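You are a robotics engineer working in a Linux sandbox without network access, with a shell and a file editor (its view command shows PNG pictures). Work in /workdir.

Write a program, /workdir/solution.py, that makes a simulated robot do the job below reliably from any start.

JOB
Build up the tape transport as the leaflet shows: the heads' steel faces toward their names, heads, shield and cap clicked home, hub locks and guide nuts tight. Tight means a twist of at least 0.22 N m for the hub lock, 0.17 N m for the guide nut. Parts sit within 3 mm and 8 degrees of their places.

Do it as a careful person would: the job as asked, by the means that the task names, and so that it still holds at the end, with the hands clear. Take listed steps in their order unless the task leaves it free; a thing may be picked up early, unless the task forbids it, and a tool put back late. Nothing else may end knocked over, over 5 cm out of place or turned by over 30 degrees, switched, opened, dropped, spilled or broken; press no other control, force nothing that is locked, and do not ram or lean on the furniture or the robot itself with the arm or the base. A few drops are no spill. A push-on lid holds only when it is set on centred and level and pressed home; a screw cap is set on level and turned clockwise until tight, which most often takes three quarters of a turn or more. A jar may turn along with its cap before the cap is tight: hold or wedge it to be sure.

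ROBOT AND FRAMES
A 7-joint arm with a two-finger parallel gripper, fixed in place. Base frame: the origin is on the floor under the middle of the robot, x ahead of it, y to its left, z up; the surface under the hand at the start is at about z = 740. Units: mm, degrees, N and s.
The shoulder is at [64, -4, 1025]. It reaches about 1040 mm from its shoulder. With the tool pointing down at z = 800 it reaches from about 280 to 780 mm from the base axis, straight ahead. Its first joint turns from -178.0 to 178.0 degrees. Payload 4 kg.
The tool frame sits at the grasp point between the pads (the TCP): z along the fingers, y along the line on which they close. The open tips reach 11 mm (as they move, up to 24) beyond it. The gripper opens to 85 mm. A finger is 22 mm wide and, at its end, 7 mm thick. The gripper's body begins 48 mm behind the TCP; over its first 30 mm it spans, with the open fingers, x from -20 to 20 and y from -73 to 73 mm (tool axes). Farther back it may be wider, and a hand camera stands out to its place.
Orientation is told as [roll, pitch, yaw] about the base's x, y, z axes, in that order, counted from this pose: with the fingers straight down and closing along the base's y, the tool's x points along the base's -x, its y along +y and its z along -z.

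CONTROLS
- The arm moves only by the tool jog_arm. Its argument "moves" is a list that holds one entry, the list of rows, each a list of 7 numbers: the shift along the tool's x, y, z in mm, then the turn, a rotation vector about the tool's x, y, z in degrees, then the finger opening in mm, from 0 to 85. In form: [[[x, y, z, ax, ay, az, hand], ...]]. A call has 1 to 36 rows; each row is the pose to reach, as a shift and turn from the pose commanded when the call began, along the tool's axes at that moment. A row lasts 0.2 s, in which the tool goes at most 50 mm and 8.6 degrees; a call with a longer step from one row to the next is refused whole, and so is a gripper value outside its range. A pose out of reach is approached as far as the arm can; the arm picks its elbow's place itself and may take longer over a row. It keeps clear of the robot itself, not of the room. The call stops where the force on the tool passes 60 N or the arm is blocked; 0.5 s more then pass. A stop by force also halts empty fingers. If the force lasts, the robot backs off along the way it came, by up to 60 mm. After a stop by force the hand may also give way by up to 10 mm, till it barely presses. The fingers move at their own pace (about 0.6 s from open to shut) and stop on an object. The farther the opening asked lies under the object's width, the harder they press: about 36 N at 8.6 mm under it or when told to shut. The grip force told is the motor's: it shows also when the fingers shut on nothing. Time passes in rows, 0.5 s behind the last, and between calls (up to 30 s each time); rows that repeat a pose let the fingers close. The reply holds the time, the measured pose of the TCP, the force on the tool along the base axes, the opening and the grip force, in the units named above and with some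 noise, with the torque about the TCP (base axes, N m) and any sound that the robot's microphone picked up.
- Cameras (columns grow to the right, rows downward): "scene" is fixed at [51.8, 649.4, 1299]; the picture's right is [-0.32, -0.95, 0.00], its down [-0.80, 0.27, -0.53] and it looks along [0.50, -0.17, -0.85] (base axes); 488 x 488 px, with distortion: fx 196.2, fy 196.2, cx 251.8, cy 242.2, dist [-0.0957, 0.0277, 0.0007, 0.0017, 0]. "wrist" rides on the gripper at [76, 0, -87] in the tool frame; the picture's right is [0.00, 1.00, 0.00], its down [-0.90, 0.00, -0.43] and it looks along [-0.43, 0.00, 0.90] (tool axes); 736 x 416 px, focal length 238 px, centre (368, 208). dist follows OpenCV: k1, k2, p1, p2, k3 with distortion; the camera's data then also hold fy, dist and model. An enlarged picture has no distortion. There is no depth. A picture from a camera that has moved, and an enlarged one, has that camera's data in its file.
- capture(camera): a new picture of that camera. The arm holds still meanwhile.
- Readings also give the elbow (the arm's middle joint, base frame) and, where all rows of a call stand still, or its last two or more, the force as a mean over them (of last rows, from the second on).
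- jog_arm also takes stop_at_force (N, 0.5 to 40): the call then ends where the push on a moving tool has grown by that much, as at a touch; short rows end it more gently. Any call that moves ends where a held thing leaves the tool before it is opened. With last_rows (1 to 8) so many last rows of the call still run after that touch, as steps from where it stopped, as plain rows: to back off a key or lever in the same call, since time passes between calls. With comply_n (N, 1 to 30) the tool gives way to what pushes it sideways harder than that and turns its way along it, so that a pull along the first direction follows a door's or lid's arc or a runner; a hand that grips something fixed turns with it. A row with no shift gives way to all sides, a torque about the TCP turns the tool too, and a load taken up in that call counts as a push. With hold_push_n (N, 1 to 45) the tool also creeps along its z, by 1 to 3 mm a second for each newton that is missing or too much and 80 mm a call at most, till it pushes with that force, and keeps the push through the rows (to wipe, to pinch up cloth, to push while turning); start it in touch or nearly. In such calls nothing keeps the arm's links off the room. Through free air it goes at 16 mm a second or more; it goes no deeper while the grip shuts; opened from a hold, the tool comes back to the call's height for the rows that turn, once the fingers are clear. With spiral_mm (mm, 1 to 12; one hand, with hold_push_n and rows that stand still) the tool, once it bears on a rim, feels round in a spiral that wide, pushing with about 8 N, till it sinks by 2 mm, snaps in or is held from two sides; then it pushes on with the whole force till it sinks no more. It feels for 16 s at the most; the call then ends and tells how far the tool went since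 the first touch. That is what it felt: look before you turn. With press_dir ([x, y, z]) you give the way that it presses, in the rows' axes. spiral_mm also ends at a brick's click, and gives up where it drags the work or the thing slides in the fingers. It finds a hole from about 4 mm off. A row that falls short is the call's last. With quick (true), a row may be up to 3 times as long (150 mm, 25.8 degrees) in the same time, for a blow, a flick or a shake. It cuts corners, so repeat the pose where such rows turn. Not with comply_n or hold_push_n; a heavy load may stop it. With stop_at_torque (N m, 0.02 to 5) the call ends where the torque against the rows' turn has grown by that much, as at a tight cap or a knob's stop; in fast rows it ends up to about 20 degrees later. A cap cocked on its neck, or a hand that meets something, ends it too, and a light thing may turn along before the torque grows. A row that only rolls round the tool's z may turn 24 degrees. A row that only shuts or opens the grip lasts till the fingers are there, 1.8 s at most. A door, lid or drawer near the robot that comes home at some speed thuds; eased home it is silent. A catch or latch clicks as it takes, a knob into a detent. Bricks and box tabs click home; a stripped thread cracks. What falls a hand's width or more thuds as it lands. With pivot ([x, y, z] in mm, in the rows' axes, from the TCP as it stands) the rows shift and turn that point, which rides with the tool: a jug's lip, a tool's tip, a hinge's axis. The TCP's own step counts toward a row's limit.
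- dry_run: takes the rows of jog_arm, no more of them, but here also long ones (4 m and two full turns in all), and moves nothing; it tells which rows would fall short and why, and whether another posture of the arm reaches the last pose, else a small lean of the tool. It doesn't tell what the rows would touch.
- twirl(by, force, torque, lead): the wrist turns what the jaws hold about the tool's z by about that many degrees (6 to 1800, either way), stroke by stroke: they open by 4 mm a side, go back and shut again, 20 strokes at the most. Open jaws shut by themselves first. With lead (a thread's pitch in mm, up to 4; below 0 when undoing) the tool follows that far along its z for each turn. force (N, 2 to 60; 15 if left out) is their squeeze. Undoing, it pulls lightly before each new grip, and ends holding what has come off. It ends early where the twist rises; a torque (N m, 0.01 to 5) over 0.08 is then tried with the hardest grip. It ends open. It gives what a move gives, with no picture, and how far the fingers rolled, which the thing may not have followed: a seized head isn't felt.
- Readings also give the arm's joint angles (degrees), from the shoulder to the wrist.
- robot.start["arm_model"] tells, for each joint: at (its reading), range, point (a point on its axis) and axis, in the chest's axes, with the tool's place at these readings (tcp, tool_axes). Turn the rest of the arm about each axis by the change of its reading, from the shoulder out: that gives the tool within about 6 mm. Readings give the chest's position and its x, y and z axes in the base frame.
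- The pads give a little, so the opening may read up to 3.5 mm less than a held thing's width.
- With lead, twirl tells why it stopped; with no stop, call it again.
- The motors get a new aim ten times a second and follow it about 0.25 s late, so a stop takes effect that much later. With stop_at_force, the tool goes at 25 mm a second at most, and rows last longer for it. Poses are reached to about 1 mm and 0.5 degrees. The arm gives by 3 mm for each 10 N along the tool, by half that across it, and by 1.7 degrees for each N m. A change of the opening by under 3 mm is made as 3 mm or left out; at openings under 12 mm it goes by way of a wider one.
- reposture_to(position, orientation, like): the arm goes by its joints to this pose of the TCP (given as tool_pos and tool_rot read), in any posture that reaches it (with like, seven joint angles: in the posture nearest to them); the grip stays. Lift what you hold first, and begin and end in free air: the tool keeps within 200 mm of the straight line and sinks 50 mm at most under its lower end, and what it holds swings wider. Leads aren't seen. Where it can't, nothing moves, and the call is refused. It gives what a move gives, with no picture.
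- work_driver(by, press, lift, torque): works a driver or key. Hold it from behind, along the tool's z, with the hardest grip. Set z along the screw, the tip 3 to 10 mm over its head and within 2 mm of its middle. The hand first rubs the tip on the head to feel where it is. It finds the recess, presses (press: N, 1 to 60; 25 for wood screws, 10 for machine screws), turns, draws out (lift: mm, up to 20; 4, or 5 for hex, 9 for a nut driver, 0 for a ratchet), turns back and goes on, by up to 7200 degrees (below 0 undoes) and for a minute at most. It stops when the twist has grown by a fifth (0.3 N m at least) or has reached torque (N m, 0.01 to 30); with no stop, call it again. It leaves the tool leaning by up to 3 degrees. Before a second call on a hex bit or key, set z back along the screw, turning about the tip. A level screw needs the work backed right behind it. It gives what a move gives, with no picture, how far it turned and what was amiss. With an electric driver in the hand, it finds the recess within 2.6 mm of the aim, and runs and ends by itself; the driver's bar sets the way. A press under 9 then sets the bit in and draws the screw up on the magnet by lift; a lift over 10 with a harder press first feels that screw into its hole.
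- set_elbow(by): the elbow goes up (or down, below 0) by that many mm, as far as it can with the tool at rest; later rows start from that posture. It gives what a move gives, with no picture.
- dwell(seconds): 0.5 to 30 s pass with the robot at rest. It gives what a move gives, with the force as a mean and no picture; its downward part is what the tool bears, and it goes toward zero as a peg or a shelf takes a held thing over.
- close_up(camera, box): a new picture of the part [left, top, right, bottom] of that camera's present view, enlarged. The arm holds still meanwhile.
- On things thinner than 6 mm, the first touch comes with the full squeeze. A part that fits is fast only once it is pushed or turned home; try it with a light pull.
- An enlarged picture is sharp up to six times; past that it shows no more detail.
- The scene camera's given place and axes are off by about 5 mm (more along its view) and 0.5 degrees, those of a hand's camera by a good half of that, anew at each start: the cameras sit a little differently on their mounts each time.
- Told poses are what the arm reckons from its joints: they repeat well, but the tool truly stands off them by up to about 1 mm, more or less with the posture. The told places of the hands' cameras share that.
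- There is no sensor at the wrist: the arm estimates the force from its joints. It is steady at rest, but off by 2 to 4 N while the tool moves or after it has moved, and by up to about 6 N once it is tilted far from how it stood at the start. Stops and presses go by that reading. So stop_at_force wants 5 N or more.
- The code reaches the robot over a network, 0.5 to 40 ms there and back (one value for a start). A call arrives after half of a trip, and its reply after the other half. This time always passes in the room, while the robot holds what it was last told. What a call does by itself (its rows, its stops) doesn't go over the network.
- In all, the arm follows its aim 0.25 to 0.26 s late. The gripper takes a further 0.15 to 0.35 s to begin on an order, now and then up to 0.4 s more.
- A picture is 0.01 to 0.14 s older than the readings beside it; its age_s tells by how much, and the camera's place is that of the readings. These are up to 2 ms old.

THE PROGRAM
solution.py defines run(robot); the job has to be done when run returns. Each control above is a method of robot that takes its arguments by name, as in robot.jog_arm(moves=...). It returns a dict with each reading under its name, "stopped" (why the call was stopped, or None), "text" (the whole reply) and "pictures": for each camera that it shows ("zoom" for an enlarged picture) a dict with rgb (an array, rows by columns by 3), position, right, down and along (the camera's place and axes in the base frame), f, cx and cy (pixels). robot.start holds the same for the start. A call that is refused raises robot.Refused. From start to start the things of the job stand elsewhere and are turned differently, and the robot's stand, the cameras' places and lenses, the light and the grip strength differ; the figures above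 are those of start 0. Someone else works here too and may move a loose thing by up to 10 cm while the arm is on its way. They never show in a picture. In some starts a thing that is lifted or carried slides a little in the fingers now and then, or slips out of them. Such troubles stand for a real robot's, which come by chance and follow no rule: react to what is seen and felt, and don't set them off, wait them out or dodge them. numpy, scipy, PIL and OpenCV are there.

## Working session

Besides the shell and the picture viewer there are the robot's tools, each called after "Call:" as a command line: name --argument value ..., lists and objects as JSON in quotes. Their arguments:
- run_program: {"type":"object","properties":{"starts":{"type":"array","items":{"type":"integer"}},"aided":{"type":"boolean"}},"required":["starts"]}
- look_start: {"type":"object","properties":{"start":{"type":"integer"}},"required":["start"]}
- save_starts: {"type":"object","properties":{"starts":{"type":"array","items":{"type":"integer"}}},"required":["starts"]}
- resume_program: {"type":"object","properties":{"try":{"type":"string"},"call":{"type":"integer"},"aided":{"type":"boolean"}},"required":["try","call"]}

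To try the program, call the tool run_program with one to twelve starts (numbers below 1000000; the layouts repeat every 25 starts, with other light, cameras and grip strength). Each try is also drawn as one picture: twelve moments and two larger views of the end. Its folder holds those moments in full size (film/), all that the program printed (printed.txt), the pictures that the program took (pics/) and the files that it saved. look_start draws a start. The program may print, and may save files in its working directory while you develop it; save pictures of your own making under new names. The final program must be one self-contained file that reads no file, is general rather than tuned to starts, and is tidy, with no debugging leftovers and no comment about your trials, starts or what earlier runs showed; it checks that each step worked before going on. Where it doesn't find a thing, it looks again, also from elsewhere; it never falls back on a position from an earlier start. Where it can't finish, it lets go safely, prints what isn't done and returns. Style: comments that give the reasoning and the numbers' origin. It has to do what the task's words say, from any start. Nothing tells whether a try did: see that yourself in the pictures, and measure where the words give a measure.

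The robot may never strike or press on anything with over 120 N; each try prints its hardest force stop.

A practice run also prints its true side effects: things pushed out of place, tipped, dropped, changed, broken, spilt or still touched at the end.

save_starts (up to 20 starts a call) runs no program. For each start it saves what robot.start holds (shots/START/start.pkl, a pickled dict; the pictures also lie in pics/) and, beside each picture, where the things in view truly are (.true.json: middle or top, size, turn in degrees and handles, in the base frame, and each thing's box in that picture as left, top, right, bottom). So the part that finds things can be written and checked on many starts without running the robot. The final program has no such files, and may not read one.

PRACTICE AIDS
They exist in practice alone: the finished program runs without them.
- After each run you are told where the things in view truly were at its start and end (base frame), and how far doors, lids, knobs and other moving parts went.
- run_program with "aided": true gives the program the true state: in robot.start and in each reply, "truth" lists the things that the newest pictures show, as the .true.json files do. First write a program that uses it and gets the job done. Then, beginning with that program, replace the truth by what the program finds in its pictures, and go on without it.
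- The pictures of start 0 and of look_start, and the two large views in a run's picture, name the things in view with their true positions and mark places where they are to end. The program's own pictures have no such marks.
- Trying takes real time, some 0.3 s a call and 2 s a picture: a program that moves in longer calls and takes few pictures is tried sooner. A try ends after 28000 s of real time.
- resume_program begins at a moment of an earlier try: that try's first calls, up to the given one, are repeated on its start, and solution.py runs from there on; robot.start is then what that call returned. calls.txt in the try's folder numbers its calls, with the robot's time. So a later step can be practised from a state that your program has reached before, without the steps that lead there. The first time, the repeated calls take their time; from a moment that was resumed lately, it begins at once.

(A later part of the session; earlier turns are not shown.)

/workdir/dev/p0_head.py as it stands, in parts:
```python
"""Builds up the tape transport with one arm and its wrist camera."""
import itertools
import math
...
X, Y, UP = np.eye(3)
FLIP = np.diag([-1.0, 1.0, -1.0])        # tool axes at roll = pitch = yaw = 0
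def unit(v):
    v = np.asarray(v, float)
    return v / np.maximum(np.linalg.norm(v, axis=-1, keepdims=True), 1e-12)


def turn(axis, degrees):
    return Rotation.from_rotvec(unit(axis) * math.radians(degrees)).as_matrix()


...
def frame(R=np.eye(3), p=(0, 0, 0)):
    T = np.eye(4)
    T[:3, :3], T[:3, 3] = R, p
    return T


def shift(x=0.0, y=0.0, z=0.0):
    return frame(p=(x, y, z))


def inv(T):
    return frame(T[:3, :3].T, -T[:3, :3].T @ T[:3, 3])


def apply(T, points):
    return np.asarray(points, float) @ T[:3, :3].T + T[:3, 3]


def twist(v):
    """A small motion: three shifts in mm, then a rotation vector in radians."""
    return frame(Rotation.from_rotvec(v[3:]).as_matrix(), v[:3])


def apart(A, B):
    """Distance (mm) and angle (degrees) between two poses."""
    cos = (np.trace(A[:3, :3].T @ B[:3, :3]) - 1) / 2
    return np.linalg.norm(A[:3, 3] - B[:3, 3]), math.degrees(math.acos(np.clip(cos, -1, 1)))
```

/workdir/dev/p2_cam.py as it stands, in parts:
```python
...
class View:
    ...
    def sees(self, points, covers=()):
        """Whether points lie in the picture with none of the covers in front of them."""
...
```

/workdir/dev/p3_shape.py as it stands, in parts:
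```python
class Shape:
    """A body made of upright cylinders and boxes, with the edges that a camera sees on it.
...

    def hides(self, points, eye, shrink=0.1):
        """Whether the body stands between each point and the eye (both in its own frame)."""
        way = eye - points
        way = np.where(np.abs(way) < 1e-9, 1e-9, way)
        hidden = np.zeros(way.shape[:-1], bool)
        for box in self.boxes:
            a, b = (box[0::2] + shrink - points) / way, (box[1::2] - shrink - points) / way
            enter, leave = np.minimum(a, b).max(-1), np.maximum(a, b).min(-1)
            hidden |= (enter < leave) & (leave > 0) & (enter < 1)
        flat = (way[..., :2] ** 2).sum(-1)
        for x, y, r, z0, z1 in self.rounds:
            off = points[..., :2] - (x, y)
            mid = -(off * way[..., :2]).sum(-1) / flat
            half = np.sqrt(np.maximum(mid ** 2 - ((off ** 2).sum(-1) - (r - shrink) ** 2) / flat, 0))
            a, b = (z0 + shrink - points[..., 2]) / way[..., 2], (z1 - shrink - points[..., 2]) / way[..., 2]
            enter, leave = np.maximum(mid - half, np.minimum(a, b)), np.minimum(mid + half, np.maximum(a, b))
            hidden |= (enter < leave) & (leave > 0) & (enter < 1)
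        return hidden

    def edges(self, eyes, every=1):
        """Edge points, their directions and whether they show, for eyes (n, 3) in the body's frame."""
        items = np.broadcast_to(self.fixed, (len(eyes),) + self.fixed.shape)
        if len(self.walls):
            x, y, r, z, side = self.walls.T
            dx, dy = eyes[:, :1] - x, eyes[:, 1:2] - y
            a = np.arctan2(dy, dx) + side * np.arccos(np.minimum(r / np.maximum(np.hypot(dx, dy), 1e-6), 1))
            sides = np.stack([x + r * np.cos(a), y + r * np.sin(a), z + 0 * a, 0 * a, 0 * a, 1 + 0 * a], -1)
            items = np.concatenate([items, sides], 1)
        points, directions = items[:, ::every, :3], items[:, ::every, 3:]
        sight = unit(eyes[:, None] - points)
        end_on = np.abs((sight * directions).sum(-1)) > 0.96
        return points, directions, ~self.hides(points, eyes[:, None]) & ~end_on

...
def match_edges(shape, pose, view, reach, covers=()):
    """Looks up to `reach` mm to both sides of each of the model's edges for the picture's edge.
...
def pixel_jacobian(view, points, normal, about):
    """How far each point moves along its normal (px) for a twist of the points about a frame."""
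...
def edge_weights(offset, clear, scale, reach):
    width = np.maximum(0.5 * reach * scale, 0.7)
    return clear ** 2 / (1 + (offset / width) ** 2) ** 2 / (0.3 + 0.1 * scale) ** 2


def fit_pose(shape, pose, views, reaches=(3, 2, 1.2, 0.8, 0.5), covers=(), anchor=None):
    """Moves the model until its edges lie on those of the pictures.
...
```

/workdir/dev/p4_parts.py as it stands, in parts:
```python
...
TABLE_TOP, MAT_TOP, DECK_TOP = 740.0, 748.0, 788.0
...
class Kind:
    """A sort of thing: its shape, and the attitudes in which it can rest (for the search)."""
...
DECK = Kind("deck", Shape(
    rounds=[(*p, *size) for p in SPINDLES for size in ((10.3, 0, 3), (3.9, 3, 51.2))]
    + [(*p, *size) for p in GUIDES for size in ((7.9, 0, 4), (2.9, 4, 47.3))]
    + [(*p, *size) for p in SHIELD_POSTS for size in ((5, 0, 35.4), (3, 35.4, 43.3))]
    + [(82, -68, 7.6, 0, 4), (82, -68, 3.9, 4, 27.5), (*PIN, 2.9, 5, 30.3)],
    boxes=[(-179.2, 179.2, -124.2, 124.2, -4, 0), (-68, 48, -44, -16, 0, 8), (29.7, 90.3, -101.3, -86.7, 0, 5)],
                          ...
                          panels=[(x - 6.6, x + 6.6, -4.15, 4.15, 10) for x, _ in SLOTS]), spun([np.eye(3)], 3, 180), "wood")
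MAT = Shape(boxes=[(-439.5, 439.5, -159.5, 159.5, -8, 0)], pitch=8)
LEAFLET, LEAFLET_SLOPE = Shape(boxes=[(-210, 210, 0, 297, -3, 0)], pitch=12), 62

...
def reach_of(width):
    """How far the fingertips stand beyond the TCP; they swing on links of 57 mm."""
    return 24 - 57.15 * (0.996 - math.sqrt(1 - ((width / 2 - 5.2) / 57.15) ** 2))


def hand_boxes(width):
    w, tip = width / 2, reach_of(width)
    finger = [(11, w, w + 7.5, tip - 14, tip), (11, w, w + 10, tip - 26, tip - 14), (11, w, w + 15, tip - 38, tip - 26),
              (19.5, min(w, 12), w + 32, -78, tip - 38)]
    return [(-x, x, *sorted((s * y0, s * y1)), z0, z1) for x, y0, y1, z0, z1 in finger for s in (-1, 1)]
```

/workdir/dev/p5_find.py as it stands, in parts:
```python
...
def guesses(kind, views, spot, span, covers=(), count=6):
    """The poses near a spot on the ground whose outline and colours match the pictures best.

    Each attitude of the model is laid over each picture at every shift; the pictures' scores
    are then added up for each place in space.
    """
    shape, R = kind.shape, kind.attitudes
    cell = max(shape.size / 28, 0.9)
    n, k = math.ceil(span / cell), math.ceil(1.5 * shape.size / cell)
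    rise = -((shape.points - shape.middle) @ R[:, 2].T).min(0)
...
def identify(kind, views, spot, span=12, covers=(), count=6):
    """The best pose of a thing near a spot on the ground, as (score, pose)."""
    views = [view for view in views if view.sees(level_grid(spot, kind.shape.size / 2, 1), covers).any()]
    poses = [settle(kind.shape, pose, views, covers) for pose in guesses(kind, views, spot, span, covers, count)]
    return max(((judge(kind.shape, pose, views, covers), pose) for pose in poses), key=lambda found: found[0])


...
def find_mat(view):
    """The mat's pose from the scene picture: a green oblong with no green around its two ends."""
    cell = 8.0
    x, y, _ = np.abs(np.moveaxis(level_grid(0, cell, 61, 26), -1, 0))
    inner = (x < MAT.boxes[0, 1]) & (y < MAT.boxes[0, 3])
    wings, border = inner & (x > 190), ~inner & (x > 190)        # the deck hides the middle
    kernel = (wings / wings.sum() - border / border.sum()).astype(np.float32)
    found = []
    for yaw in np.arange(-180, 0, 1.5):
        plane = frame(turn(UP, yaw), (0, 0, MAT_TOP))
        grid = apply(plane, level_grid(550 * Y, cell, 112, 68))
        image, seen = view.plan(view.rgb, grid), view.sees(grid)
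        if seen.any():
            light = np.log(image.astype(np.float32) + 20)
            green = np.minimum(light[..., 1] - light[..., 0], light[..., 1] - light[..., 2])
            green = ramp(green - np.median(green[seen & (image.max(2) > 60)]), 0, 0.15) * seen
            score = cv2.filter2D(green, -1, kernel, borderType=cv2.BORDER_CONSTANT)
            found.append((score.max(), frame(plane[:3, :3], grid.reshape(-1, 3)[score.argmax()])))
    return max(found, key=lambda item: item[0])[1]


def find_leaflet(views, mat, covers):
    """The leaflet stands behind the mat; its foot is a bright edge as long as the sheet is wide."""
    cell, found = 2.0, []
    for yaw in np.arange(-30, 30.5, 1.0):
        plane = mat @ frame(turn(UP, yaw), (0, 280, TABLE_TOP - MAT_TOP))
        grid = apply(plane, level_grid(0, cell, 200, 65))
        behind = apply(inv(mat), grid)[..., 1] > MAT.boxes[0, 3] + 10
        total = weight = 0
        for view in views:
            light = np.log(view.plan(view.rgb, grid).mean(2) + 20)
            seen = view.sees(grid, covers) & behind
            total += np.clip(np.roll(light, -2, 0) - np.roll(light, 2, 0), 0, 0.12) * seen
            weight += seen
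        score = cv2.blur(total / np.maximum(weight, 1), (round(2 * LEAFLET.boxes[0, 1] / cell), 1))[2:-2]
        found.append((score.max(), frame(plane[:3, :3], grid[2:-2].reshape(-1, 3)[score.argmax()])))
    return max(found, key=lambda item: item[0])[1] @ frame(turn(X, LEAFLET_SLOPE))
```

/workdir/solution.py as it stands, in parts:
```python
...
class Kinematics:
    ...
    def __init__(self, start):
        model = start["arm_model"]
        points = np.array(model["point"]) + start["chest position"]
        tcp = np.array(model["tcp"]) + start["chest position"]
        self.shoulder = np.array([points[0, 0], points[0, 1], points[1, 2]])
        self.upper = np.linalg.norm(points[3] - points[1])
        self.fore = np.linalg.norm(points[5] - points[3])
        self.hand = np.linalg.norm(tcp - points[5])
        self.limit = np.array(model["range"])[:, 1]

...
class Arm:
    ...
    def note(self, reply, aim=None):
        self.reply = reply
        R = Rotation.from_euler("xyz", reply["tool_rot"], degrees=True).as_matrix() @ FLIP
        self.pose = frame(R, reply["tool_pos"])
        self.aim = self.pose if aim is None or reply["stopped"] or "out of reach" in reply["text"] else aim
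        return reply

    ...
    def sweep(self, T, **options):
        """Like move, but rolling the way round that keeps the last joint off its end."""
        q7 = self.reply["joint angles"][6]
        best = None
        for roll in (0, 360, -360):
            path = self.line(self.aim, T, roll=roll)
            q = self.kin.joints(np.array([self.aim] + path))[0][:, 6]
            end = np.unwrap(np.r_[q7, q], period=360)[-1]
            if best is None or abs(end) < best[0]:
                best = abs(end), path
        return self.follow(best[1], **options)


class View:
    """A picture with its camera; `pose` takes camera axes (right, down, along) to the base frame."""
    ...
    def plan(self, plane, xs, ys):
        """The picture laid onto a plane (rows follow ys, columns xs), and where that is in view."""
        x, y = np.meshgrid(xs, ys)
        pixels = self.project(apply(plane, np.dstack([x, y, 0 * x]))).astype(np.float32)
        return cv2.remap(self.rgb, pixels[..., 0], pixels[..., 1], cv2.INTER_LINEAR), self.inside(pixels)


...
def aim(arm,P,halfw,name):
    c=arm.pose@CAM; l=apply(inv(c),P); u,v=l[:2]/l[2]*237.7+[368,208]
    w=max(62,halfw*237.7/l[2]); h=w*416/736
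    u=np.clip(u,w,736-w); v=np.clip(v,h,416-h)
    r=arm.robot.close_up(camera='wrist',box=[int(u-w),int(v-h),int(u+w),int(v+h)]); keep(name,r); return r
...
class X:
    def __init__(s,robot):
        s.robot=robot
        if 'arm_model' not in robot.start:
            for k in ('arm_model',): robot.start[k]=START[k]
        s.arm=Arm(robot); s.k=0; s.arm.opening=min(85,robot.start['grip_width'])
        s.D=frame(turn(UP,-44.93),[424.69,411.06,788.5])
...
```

```bash
cd /workdir; cp -r dev dev_old; cat > dev/p1_arm.py <<'E'
class Setback(Exception):
    """A step did not go as planned; the hand is made free and the step is begun again."""


def spins(axis, degrees):
    return Rotation.from_rotvec(np.outer(np.radians(degrees), axis)).as_matrix()


class Kinematics:
    """The arm with its elbow up, as a ball shoulder, a hinge and a ball wrist: right to about 1 cm."""

    def __init__(self, start):
        model = start["arm_model"]
        points = np.array(model["point"]) + start["chest position"]
        tcp = np.array(model["tcp"]) + start["chest position"]
        self.shoulder = np.array([points[0, 0], points[0, 1], points[1, 2]])
        self.upper = np.linalg.norm(points[3] - points[1])
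        self.fore = np.linalg.norm(points[5] - points[3])
        self.hand = np.linalg.norm(tcp - points[5])

    def wrist(self, T):
        """The wrist's middle, counted from the shoulder."""
        return T[..., :3, 3] - self.hand * T[..., :3, 2] - self.shoulder

    def spare(self, T):
        return self.upper + self.fore - np.linalg.norm(self.wrist(T), axis=-1)

    def joints(self, T):
        """Joint angles for tool poses (n, 4, 4)."""
        x, y, z = self.wrist(T).T
        a, b, d = self.upper, self.fore, np.sqrt(x * x + y * y + z * z)
        q1 = np.degrees(np.arctan2(y, x))
        q2 = np.degrees(np.arctan2(np.hypot(x, y), z) - np.arccos(np.clip((a * a + d * d - b * b) / (2 * a * d), -1, 1)))
        q4 = np.degrees(np.arccos(np.clip((d * d - a * a - b * b) / (2 * a * b), -1, 1)))
        W = (spins(UP, q1) @ spins(Y, q2 + q4)).transpose(0, 2, 1) @ T[:, :3, :3] * (-1, -1, 1)
        side = np.where(W[:, 0, 2] < -0.5 * np.hypot(W[:, 0, 2], W[:, 1, 2]), -1, 1)      # keeps joint 5 within 120
        q5 = -np.arctan2(side * W[:, 1, 2], side * W[:, 0, 2])
        q6 = side * np.arccos(np.clip(W[:, 2, 2], -1, 1))
        q7 = -np.arctan2(side * W[:, 2, 1], -side * W[:, 2, 0])
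        return np.c_[q1, q2, 0 * q1, q4, np.degrees(np.c_[q5, q6, q7])]

    def poses(self, q):
        upper = spins(UP, q[:, 0]) @ spins(Y, q[:, 1])
        fore = upper @ spins(Y, q[:, 3])
        R = fore @ spins(UP, -q[:, 4]) @ spins(Y, q[:, 5]) @ spins(UP, -q[:, 6]) * (-1, -1, 1)
        return frame(R, self.shoulder + self.upper * upper[:, :, 2] + self.fore * fore[:, :, 2] + self.hand * R[:, :, 2])

    def strain(self, T):
        """A cost for each pose that grows toward the joints' ends, full stretch and a straight wrist."""
        q = np.abs(self.joints(T))
        reach = np.hypot(*self.wrist(T)[:, :2].T)
        shares = np.c_[(60 - self.spare(T)) / 48, (260 - reach) / 80, (q[:, 3] - 125) / 15, (q[:, 4] - 80) / 38,
                       (q[:, 5] - 95) / 17, (30 - q[:, 5]) / 20, (q[:, 6] - 100) / 62].clip(0)
        return np.where(shares.max(1) > 1, np.inf, (shares ** 2).sum(1) + (q[:, 6] / 300) ** 2)


def line(A, B, step=40.0):
    """Poses from A to B in rows of at most `step` mm and 7 degrees."""
    gap, turned = apart(A, B)
    n = math.ceil(max(gap / step, turned / 7, 1e-6))
    share = np.arange(1, n + 1)[:, None] / n
    spin = Rotation.from_matrix(A[:3, :3].T @ B[:3, :3]).as_rotvec()
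    return list(frame(A[:3, :3] @ Rotation.from_rotvec(share * spin).as_matrix(), A[:3, 3] + share * (B - A)[:3, 3]))


def paced(path):
    """Rows along a finely sampled path, with a gentle start and stop."""
    length = np.cumsum([0] + [max(np.divide(apart(A, B), (44, 7.4))) for A, B in zip(path, path[1:])])
    n = math.ceil(length[-1] + 1.2)
    speed = np.minimum(1, 0.35 * np.minimum(np.arange(1, n + 1), np.arange(n, 0, -1)))
    marks = np.cumsum(speed) / speed.sum() * length[-1]
    while np.diff(np.r_[0, marks]).max() > 1:
        marks = np.interp(np.arange(1, len(marks) + 2) / (len(marks) + 1), np.linspace(0, 1, len(marks) + 1), np.r_[0, marks])
    return [path[i] for i in np.searchsorted(length, marks[:-1])] + [path[-1]]


class Arm:
    """Sends the tool through poses, which are 4 x 4 frames in the base frame.

    Rows count from the pose last commanded (`aim`), which friction in the joints leaves some
    tenths of a millimetre from the measured one (`pose`).
    """

    def __init__(self, robot):
        self.robot = robot
        self.kin = Kinematics(robot.start)
        self.opening = 85.0
        self.note(robot.start)

    def note(self, reply, aim=None):
        self.reply, self.width = reply, reply["grip_width"]
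        R = Rotation.from_euler("xyz", reply["tool_rot"], degrees=True).as_matrix() @ FLIP
        self.pose = frame(R, reply["tool_pos"])
        self.aim = self.pose if aim is None or reply["stopped"] or "out of reach" in reply["text"] else aim
        return reply

    def follow(self, path, opening=None, **options):
        """Runs the rows; tells whether all of them ran."""
        self.opening = self.opening if opening is None else min(opening, 85.0)
        for first in range(0, len(path), 36):
            steps = inv(self.aim) @ np.array(path[first:first + 36])
            rows = np.c_[steps[:, :3, 3], Rotation.from_matrix(steps[:, :3, :3]).as_rotvec(degrees=True),
                         np.full(len(steps), self.opening)]
            self.note(self.robot.jog_arm(moves=[rows.tolist()], **options), self.aim @ steps[-1])
            if self.aim is self.pose:
                return False
        return True

    def move(self, T, step=40.0, opening=None, **options):
        return self.follow(line(self.aim, T, step), opening, **options)

    def grip(self, opening):
        self.follow([self.aim], opening)

    def raised(self, T, rise):
        """A pose lifted, and drawn in where that would take it out of reach."""
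        T = shift(z=rise) @ T
        return frame(p=-unit(self.kin.wrist(T) * (1, 1, 0)) * max(0, 15 - self.kin.spare(T))) @ T if rise else T

    def route(self, T, rise, drop):
        """Up, over by the joints' shortest way, which rolls the wrist the right way round, and down."""
        A, B = self.raised(self.aim, rise), self.raised(T, drop)
        qa, qb = self.kin.joints(np.array([A, B]))
        over = self.kin.poses(np.linspace(qa, qb, math.ceil(np.abs(qb - qa).sum() * 2) + 2))
        return [self.aim, *line(self.aim, A, 2)], list(over[1:-1]), [B, *line(B, T, 2)]

    def lift_elbow(self):
        """Rolling the tool swings the elbow aside bit by bit; this brings it back to the top."""
        if abs(self.reply["joint angles"][2]) > 18:
            self.note(self.robot.set_elbow(by=300), self.aim)

    def reposture(self, T):
        rpy = Rotation.from_matrix(T[:3, :3] @ FLIP).as_euler("xyz", degrees=True)
        self.note(self.robot.reposture_to(position=T[:3, 3].tolist(), orientation=rpy.tolist(),
                                          like=self.kin.joints(T[None])[0].tolist()), T)


E
python - <<'E'
import re
p='/workdir/dev/p0_head.py'; s=open(p).read()
s=s.replace('''    T = np.eye(4)
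    T[:3, :3], T[:3, 3] = R, p
    return T
''','''    """A pose, or an array of poses, from rotations and places."""
    T = np.zeros(np.broadcast_shapes(np.shape(R)[:-2], np.shape(p)[:-1]) + (4, 4))
    T[..., :3, :3], T[..., :3, 3], T[..., 3, 3] = R, p, 1
    return T
''')
open(p,'w').write(s)
p='/workdir/dev/p3_shape.py'; s=open(p).read()
a=s.index('    def hides('); b=s.index('    def edges(')
s=s[:a]+'''    def entry(self, points, way, shrink=0.0):
        """At what share of `way` rays from the points enter the body (its own frame); inf for a miss."""
        way = np.where(np.abs(way) < 1e-9, 1e-9, way)
        spans = []
        for box in self.boxes:
            a, b = (box[0::2] + shrink - points) / way, (box[1::2] - shrink - points) / way
            spans.append((np.minimum(a, b).max(-1), np.maximum(a, b).min(-1)))
        flat = (way[..., :2] ** 2).sum(-1)
        for x, y, r, z0, z1 in self.rounds:
            off = points[..., :2] - (x, y)
            mid = -(off * way[..., :2]).sum(-1) / flat
            half = np.sqrt(np.maximum(mid ** 2 - ((off ** 2).sum(-1) - (r - shrink) ** 2) / flat, 0))
            a, b = (z0 + shrink - points[..., 2]) / way[..., 2], (z1 - shrink - points[..., 2]) / way[..., 2]
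            spans.append((np.maximum(mid - half, np.minimum(a, b)), np.minimum(mid + half, np.maximum(a, b))))
        return np.min([np.where((enter < leave) & (leave > 0), enter, np.inf) for enter, leave in spans], 0)

    def hides(self, points, eye):
        """Whether the body stands between each point and the eye (both in its own frame)."""
        return self.entry(points, eye - points, shrink=0.1) < 1

'''+s[b:]
s=s.rstrip('\n')+'''


def fit_mount(shape, pose, views, mount, reaches):
    """Finds how the camera sits on its mount, together with the pose of the body that all views show.

    Each view may be off a little by itself, as the arm truly stands up to 1 mm from where it reckons.
    """
    slack = np.zeros((len(views), 6))
    firmness = np.tile(30 / np.repeat([0.3, 0.001], 3) ** 2, len(views))
    for reach in np.repeat(reaches, 2):
        H = np.diag(np.r_[np.tile([0.3] * 3 + [60.0] * 3, 2), firmness])
        g = np.r_[np.zeros(12), -firmness * slack.ravel()]
        for i, view in enumerate(views):
            view.pose = view.told @ twist(slack[i]) @ mount
            found = match_edges(shape, pose, view, reach)
            if found is not None:
                points, normal, offset, clear, scale, _ = found
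                camera = -pixel_jacobian(view, points, normal, view.pose)
                J = np.zeros((len(points), len(g)))
                J[:, np.r_[:12, 12 + 6 * i:18 + 6 * i]] = np.c_[pixel_jacobian(view, points, normal, pose), camera, camera]
                weight = edge_weights(offset, clear, scale, reach)
                H += J.T @ (J * weight[:, None])
                g += J.T @ (weight * offset)
        step = np.linalg.solve(H, g).reshape(-1, 6)
        pose, mount, slack = pose @ twist(step[0]), mount @ twist(step[1]), slack + step[2:]
    return pose, mount


'''
open(p,'w').write(s)
p='/workdir/dev/p4_parts.py'; s=open(p).read()
a=s.index('def hand_boxes')
s=s[:a]+'''def hand_boxes(width):
    """The two fingers from tip to knuckle, then palm, body, camera, its housings and the wrist."""
    w, tip = width / 2, reach_of(width)
    finger = [(11, w, w + 7.5, tip - 14, tip), (11, w, w + 10, tip - 26, tip - 14), (11, w, w + 15, tip - 38, tip - 26),
              (19.5, min(w, 12), w + 32, -78, tip - 38)]
    return [(-x, x, *sorted((s * y0, s * y1)), z0, z1) for x, y0, y1, z0, z1 in finger for s in (-1, 1)] + [
        (-20, 20, -40, 40, -78, -48), (-40, 40, -43, 43, -142, -78), (40, 104, -22, 22, -125, -78),
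        (-75, 90, -48, 48, -195, -140), (-48, 48, -48, 48, -355, -195)]


@functools.lru_cache(None)
def hand_shape(width):
    return Shape(boxes=hand_boxes(width)[:10], pitch=40)


@functools.lru_cache(None)
def hand_points(width):
    """Points on the hand, tips first, close enough together that no post fits between them."""
    clouds = []
    for number, box in enumerate(hand_boxes(width)):
        step = 3.7 if number < 4 else 6.5 if number < 11 else 11
        axes = [np.linspace(low, high, math.ceil((high - low) / step) + 1) for low, high in np.reshape(box, (3, 2))]
        points = np.stack(np.meshgrid(*axes), -1).reshape(-1, 3)
        clouds.append(points[((points == box[0::2]) | (points == box[1::2])).any(1)])
    return np.vstack(clouds)


'''
s=s.replace('''MAT = Shape(boxes=[(-439.5, 439.5, -159.5, 159.5, -8, 0)], pitch=8)''','''MAT = Kind("mat", Shape(boxes=[(-439.5, 439.5, -159.5, 159.5, -8, 0)], pitch=8), [], None)''')
s=s.replace('''LEAFLET, LEAFLET_SLOPE = Shape(boxes=[(-210, 210, 0, 297, -3, 0)], pitch=12), 62''','''LEAFLET = Kind("leaflet", Shape(boxes=[(-218, 218, 0, 300, -3, 2)], pitch=12), [], None)
LEAFLET_SLOPE = 62''')
open(p,'w').write(s)
p='/workdir/dev/p5_find.py'; s=open(p).read()
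s=s.replace('MAT.boxes','MAT.shape.boxes').replace('round(2 * LEAFLET.boxes[0, 1] / cell)','round(420 / cell)')
open(p,'w').write(s)
p='/workdir/dev/p0_head.py'; s=open(p).read()
s=s.replace('import itertools','import functools\nimport itertools')
open(p,'w').write(s)
E
cat > dev/p6_world.py <<'E'
class Thing:
    """A thing whose pose is known. `seat` is set once it has been fitted to the deck."""

    def __init__(self, kind, pose, score=1.0):
        self.kind, self.shape, self.pose, self.score = kind, kind.shape, pose, score
        self.seat = self.cached = None

    @property
    def middle(self):
        return apply(self.pose, self.shape.middle)

    def heights(self):
        """The corner (x, y) and the heights of its top on a 1 mm grid."""
        if self.cached is None or np.abs(self.cached[0] - self.pose)[:3].max() > 1e-3:
            points = apply(self.pose, self.shape.points)
            low, high = np.floor(points.min(0) - 4).astype(int), np.ceil(points.max(0) + 4).astype(int)
            above = np.stack(np.mgrid[low[0]:high[0], low[1]:high[1], high[2]:high[2] + 1], -1)[:, :, 0]
            depth = self.shape.entry(apply(inv(self.pose), above), -self.pose[2, :3])
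            self.cached = self.pose, low[:2], (high[2] - depth).astype(np.float32)
        return self.cached[1:]


class Relief:
    """The height of all that stands on the table, widened by a margin; the hand has to stay above it."""

    CORNER = np.array([-700, -1300])

    def __init__(self, things, margin=2):
        self.top = np.full((2100, 2600), TABLE_TOP, np.float32)
        for thing in things:
            corner, heights = thing.heights()
            x, y = corner - self.CORNER
            patch = self.top[x:x + heights.shape[0], y:y + heights.shape[1]]
            np.maximum(patch, heights, out=patch)
        self.top = cv2.dilate(self.top, cv2.getStructuringElement(cv2.MORPH_ELLIPSE, (2 * margin + 1,) * 2))

    def height(self, points):
        x, y = np.moveaxis(np.rint(points[..., :2] - self.CORNER).astype(int), -1, 0)
        return self.top[x.clip(0, self.top.shape[0] - 1), y.clip(0, self.top.shape[1] - 1)]

    def clears(self, poses, points, gap):
        """For each pose, whether all points that ride with it lie at least `gap` above the relief."""
        left = np.arange(len(poses))
        for chunk in np.split(points, [150, 600]):
            placed = chunk @ poses[left, :3, :3].transpose(0, 2, 1) + poses[left, None, :3, 3]
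            left = left[(placed[..., 2] - self.height(placed) >= gap).all(1)]
        return np.isin(np.arange(len(poses)), left)


E
cat > dev/p7_look.py <<'E'
def outward(point):
    return unit(np.asarray(point) * (1, 1, 0))


def hanging(ahead, lean=0.0, roll=0.0):
    """Tool axes with the fingers down and the camera on the side `ahead`, leaning that way and rolled."""
    return turn(np.cross(ahead, UP), lean) @ np.c_[ahead, np.cross(ahead, UP), -UP] @ turn(UP, roll)


class Bench:
    """The arm, its camera and what is known of the things on the table."""

    def __init__(self, robot):
        self.robot, self.arm = robot, Arm(robot)
        self.lens = View(robot.start["pictures"]["wrist"])
        self.camera = inv(self.arm.pose) @ self.lens.told          # its told place in the tool frame
        self.mount, self.white = np.eye(4), np.ones(3)
        self.things = []
        self.held = self.hold = None                               # the thing in the hand, and its pose there
        self.deck = self.mat = self.leaflet = None

    def relief(self, without=None, margin=2):
        return Relief([thing for thing in self.things if thing is not without and thing is not self.held], margin)

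    def covers(self, without=None):
        return [(thing.shape, thing.pose) for thing in self.things
                if thing not in (without, self.held, self.mat)]

    def travel(self, T, opening=None):
        """Goes to a pose by the lowest way that keeps the hand and what it holds clear of everything."""
        arm = self.arm
        opening = arm.opening if opening is None else min(opening, 85.0)
        points = hand_points(round(arm.width if self.held else max(arm.width, opening)))
        if self.held:
            points = np.vstack([apply(self.hold, self.held.shape.points[::4]), points])
        relief = self.relief(margin=10)
        for rise, drop in sorted(itertools.product((0, 30, 70, 120, 200), repeat=2), key=sum):
            up, over, down = arm.route(T, rise, drop)
            if relief.clears(np.array([up[-1], *over[::6], down[0]]), points, 14).all():
                break
        if np.abs(arm.kin.joints(arm.pose[None])[0] - arm.reply["joint angles"]).max() > 60:
            self.untangle()
            return self.travel(T, opening)
        if not arm.follow(paced(up + over + down) + [T], opening, **({})):
            if arm.reply["stopped"]:
                raise Setback("the hand met something on its way")
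            self.untangle()
            up, over, down = arm.route(T, 0, 120)
            if not arm.follow(paced(up + over + down) + [T], opening):
                raise Setback("a pose was out of reach")
        arm.lift_elbow()

    def untangle(self):
        """High above the table, brings the arm back to its usual posture."""
        arm = self.arm
        arm.move(arm.raised(arm.aim, max(1020 - arm.aim[2, 3], 1)))
        ahead = outward(arm.aim[:3, 3])
        arm.reposture(frame(hanging(ahead), 500 * ahead + 1050 * UP))

    def picture(self, point=None, half=None):
        """A picture from the wrist: the whole view, or enlarged to `half` mm to each side of a point."""
        if point is None:
            shot = self.robot.capture(camera="wrist")["pictures"]["wrist"]
        else:
            local = apply(inv(self.arm.pose @ self.camera @ self.mount), point)
            size = np.array(self.lens.rgb.shape[1::-1])
            side = size / size[0] * np.clip(half * self.lens.f / max(local[2], 1), size[0] / 12, size[0] / 2)
            middle = np.clip(local[:2] / max(local[2], 1) * self.lens.f + self.lens.centre, side, size - side)
            box = [round(v) for v in (*(middle - side), *(middle + side))]
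            shot = self.robot.close_up(camera="wrist", box=box)["pictures"]["zoom"]
        view = View(shot, self.mount, self.white)
        self.arm.pose = view.told @ inv(self.camera)
        view.covers = [(hand_shape(round(self.arm.width)), self.arm.pose)]
        return view

    def stance(self, R, point, distance):
        """The tool pose with axes R that has a point straight ahead of the camera."""
        return frame(R, point - R @ apply(self.camera, distance * UP))

    def overview(self, mat):
        """Pictures of the whole work area from 42 cm above it, at twice the camera's plain scale."""
        views = []
        for x, y, lean in ((-340, -70, 8), (-340, 60, 21), (0, 60, 21), (0, -70, 8), (360, -70, 8), (360, 60, 21)):
            R = hanging(mat[:3, 1], lean)
            eye = apply(mat, (x, y, 420))
            self.travel(frame(R, eye - R @ self.camera[:3, 3]), 85)
            ahead = self.arm.pose @ self.camera
            views.append(self.picture(apply(ahead, (0.1 * x, -120, 420)), 325))
            if (x, y) == (0, 60):
                wide = self.picture()
        return views, wide

    def survey(self):
        """Finds the fixed things, and with the deck as a target, how the camera sits on the hand."""
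        mat = find_mat(View(self.robot.start["pictures"]["scene"]))
        views, wide = self.overview(mat)
        table = apply(mat, [(x, y, TABLE_TOP - MAT_TOP) for x in (*range(-560, -460, 10), *range(460, 560, 10))
                            for y in range(-120, 200, 10)]).reshape(20, -1, 3)
        greys = np.vstack([view.plan(view.rgb, table)[view.sees(table)] for view in views]) + 1.0
        self.white = np.median(greys / greys.mean(1, keepdims=True), 0)
        for view in views:
            view.white = self.white
        score, deck = identify(DECK, views, mat[:3, 3], 120, count=3)
        if score < 0.3:
            raise Setback("the deck was not found")
        self.deck, self.mat = Thing(DECK, deck), Thing(MAT, mat)
        self.leaflet = Thing(LEAFLET, find_leaflet([wide], mat, [(DECK.shape, deck)]))
        self.things = [self.mat, self.deck, self.leaflet]
        close = []
        for lean, roll, distance in ((0, 140, 300), (25, 60, 220), (-12, 0, 240), (25, -60, 220), (0, -140, 300), (0, -70, 200)):
            self.travel(self.stance(hanging(outward(deck[:3, 3]), lean, roll), deck[:3, 3], distance))
            close.append(self.picture(deck[:3, 3], 200))
        self.deck.pose, self.mount = fit_mount(DECK.shape, deck, views + close, self.mount, (8, 6, 4, 3, 2, 1.2, 0.8, 0.5))
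        for view in views:
            view.pose = view.told @ self.mount
        self.mat.pose = fit_pose(MAT.shape, mat, views, (24, 16, 10, 6, 4, 2, 1.5), self.covers(),
                                 (mat, mat, (30, 30, 0.01, 1e-5, 1e-5, 0.1)))
        DEBUG('survey', self, views, close, wide)
        return views


E
cat > dev/e5.py <<'E'
import pickle
np.set_printoptions(precision=2,suppress=True,linewidth=200)
LOG=open('log.txt','a')
def log(*a): print(*a,file=LOG,flush=True)
def vec(T): return np.r_[T[:3,3],Rotation.from_matrix(T[:3,:3]).as_rotvec(degrees=True)]
def pack(v): return dict(rgb=v.rgb,f=v.f,fy=v.fy,cx=v.centre[0],cy=v.centre[1],position=v.told[:3,3],right=v.told[:3,0],down=v.told[:3,1],along=v.told[:3,2],hand=v.covers[0][1])
def DEBUG(tag,b,views,close,wide):
    pickle.dump(dict(views=[pack(v) for v in views],close=[pack(v) for v in close],wide=pack(wide),mount=b.mount,white=b.white,deck=b.deck.pose,mat=b.mat.pose,leaflet=b.leaflet.pose),open('survey.pkl','wb'))
    log('deck',vec(b.deck.pose),'mount',vec(b.mount),'t',b.arm.reply['time'])
_f=Arm.note
def note(self,reply,aim=None):
    r=_f(self,reply,aim); log('  ',reply['time'],np.array(reply['joint angles']),self.kin.joints(self.pose[None])[0][[0,4,6]],reply['stopped'] or '', 'SHORT' if 'out of reach' in reply['text'] else ''); return r
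Arm.note=note
def run(robot):
    b=Bench(robot); b.survey()
E
cat > dev/mk.sh <<'E'
cd /workdir; cat dev/p[0-9]_*.py dev/$1.py > solution.py
E
sh dev/mk.sh e5
cat > dev/t.py <<'E'
import pickle
exec(open('dev/p0_head.py').read()); exec(open('dev/p1_arm.py').read())
np.set_printoptions(precision=2,suppress=True,linewidth=200)
S=pickle.load(open('shots/0/start.pkl','rb'))
class R: start=S
a=Arm(R); print(a.kin.joints(a.pose[None]),S['joint angles'])
q=np.array([[30,40,0,70,50,-60,100],[30,40,0,70,-150,60,100.]]); print(a.kin.joints(a.kin.poses(q)), apart(a.kin.poses(a.kin.joints(a.kin.poses(q)))[1],a.kin.poses(q)[1]))
T=a.kin.poses(q)[0]; u,o,d=a.route(T,50,50); p=paced(u+o+d); print(np.array([apart(A,B) for A,B in zip([a.aim]+p,p)]).T)
E
python dev/t.py
```

```text
[[ 41.42  24.39   0.    79.31  -0.08  76.23 138.4 ]] [41.9, 24.3, 1.0, 79.3, -0.5, 76.3, 138.9]
[[ 30.  40.   0.  70.  50. -60. 100.]
 [ 30.  40.   0.  70.  30. -60. -80.]] (np.float64(1.1368683772161603e-13), 0.0)
[[16.   30.   36.13 43.69 42.83 41.79 42.05 41.99 40.25 38.4  37.73 36.88 33.76 33.11 31.63 30.57 29.99 28.96 30.31 30.09 24.58 30.   14.  ]
 [ 0.    0.    6.08  7.35  7.22  7.09  7.23  7.35  7.22  7.11  7.24  7.39  7.08  7.26  7.23  7.23  7.26  7.07  7.38  7.22  5.85  0.    0.  ]]
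```

```bash
cd /workdir; python - <<'E'
p='/workdir/dev/p1_arm.py'; s=open(p).read()
s=s.replace("(44, 7.4)","(43, 7.6)").replace("n = math.ceil(length[-1] + 1.2)","n = math.ceil(length[-1] + 1.9)")
a=s.index("    while np.diff(np.r_[0, marks])"); b=s.index("    return [path[i] for i in np.searchsorted")
s=s[:a]+s[b:]
s=s.replace("np.abs(qb - qa).sum() * 2) + 2","np.abs(qb - qa).sum() * 3) + 2")
open(p,'w').write(s)
E
sed -i 's/, opening, \*\*({})):/, opening):/' dev/p7_look.py; sh dev/mk.sh e5
```

```text
(no output)
```

Call:
run_program --starts '[0]'

```text
start 0: the program ran to its end; ended at 54 s after 28 calls; force stops 0; side effects: none; picture: runs/020_start0/film.png
truly, at the start (base frame, mm): transport deck middle [389.0, 375.0, 794.0], turned -45.0 degrees; reel table middle [276.0, 622.0, 758.0], turned -45.0 degrees; hub adaptor middle [186.0, 725.0, 763.0], turned 64.0 degrees; guide flange middle [214.0, 521.0, 752.0], turned -33.0 degrees; guide flange middle [178.0, 595.0, 752.0], turned -45.0 degrees; guide sleeve middle [143.0, 517.0, 756.0], turned 53.0 degrees; reel table middle [636.0, 262.0, 758.0], turned -45.0 degrees; hub adaptor middle [719.0, 179.0, 763.0], turned -45.0 degrees; guide flange middle [744.0, 322.0, 744.0], turned 88.0 degrees; guide flange middle [576.0, 130.0, 752.0], turned 172.0 degrees; guide sleeve middle [771.0, 274.0, 748.0], turned -89.0 degrees; pinch roller middle [636.0, 97.0, 756.0], turned -109.0 degrees; hub lock middle [141.0, 637.0, 756.0], turned -75.0 degrees; guide nut middle [18.0, 602.0, 754.0], turned -110.0 degrees; hub lock middle [713.0, 78.0, 756.0], turned -19.0 degrees; guide nut middle [787.0, 143.0, 752.0], turned -101.0 degrees
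truly, at the end (base frame, mm): transport deck middle [389.0, 375.0, 794.0], turned -45.0 degrees; reel table middle [276.0, 622.0, 758.0], turned -45.0 degrees; hub adaptor middle [186.0, 725.0, 763.0], turned 64.0 degrees; guide flange middle [214.0, 521.0, 752.0], turned -33.0 degrees; guide flange middle [178.0, 595.0, 752.0], turned -45.0 degrees; guide sleeve middle [143.0, 517.0, 756.0], turned 53.0 degrees; reel table middle [636.0, 262.0, 758.0], turned -45.0 degrees; hub adaptor middle [719.0, 179.0, 763.0], turned -45.0 degrees; guide flange middle [744.0, 322.0, 744.0], turned 88.0 degrees; guide flange middle [576.0, 130.0, 752.0], turned 172.0 degrees; pinch roller middle [636.0, 97.0, 756.0], turned -109.0 degrees; hub lock middle [141.0, 637.0, 756.0], turned -75.0 degrees; guide nut middle [18.0, 602.0, 754.0], turned -110.0 degrees; hub lock middle [713.0, 78.0, 756.0], turned -19.0 degrees; black erase head middle [52.0, 678.0, 752.0], turned 116.0 degrees; red record head middle [323.0, 188.0, 752.0], turned -146.0 degrees
```

```bash
cd /workdir; cat $(ls -d runs/* | tail -1)/log.txt
```

```text
   0.0 [ 41.9  24.3   1.   79.3  -0.5  76.3 138.9] [ 41.42  -0.08 138.4 ]  
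   6.0 [ 96.   24.1   0.3  71.6   6.2  79.2 -50.2] [ 95.94   6.4  -50.47]  
   8.0 [ 90.4  33.4   3.4  61.7  12.4  69.7 -44.2] [ 88.82  14.62 -45.61]  
   10.9 [51.8 13.5  2.1 92.2  0.7 53.1 -3.5] [50.31  1.63 -4.35]  
   13.0 [ 51.8   1.3   0.5 101.    0.7  69.6  -4.9] [51.47  0.74 -5.18]  
   16.1 [ 13.1  20.8  19.8  77.5 -13.3  78.2  53.7] [ 0.13 -5.76 47.19]  
   16.9 [ 13.2  20.7  19.8  77.6 -13.2  78.2  53.6] [ 0.17 -5.76 47.16]  SHORT
   19.0 [ 16.   30.1  16.7  68.2 -24.7  68.8  50.5] [  6.8  -14.68  43.98]  
   33.1 [  77.8   28.7   50.1   91.3  -23.    70.8 -118.8] [  45.29    0.08 -140.73]  
   34.6 [  65.3   24.6   29.6   90.9  -12.9   67.7 -128.4] [  45.3     0.02 -140.71]  SHORT
   38.1 [ 54.2  18.2   6.7 123.4  -1.1  13.4 -63.3] [ 49.05   9.32 -73.61]  
   41.4 [ 43.5  48.9 -10.6  57.7   6.5  85.8  -8.3] [48.08 -0.91 -3.72]  
   44.7 [ 41.4  19.8 -16.  121.9  35.7  17.4  16.7] [54.36 17.06 34.4 ]  
   48.4 [ 22.3  33.2 -51.   87.3  26.5  72.1 107. ] [ 53.63  -0.15 130.33]  
   50.2 [ 40.4  25.8 -19.5  88.    8.9  67.6 122.3] [ 53.61  -0.15 130.35]  SHORT
   53.5 [49.8 35.  -0.5 88.7  0.9 56.4 63.8] [50.24  0.49 64.09]  
deck [389.37 374.21 788.42  -0.07   0.06 -45.02] mount [ 0.65 -1.41  4.3  -0.1   0.49 -0.33] t 53.5
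```

```bash
cd /workdir; python - <<'E'
p='/workdir/dev/p1_arm.py'; s=open(p).read()
s=s.replace('''        if abs(self.reply["joint angles"][2]) > 18:
            self.note(self.robot.set_elbow(by=300), self.aim)
''','''        if abs(self.reply["joint angles"][2]) > 32:
            aim = self.aim
            self.note(self.robot.set_elbow(by=300))
            self.move(aim)
''')
open(p,'w').write(s)
E
sh dev/mk.sh e5
```

```text
(no output)
```

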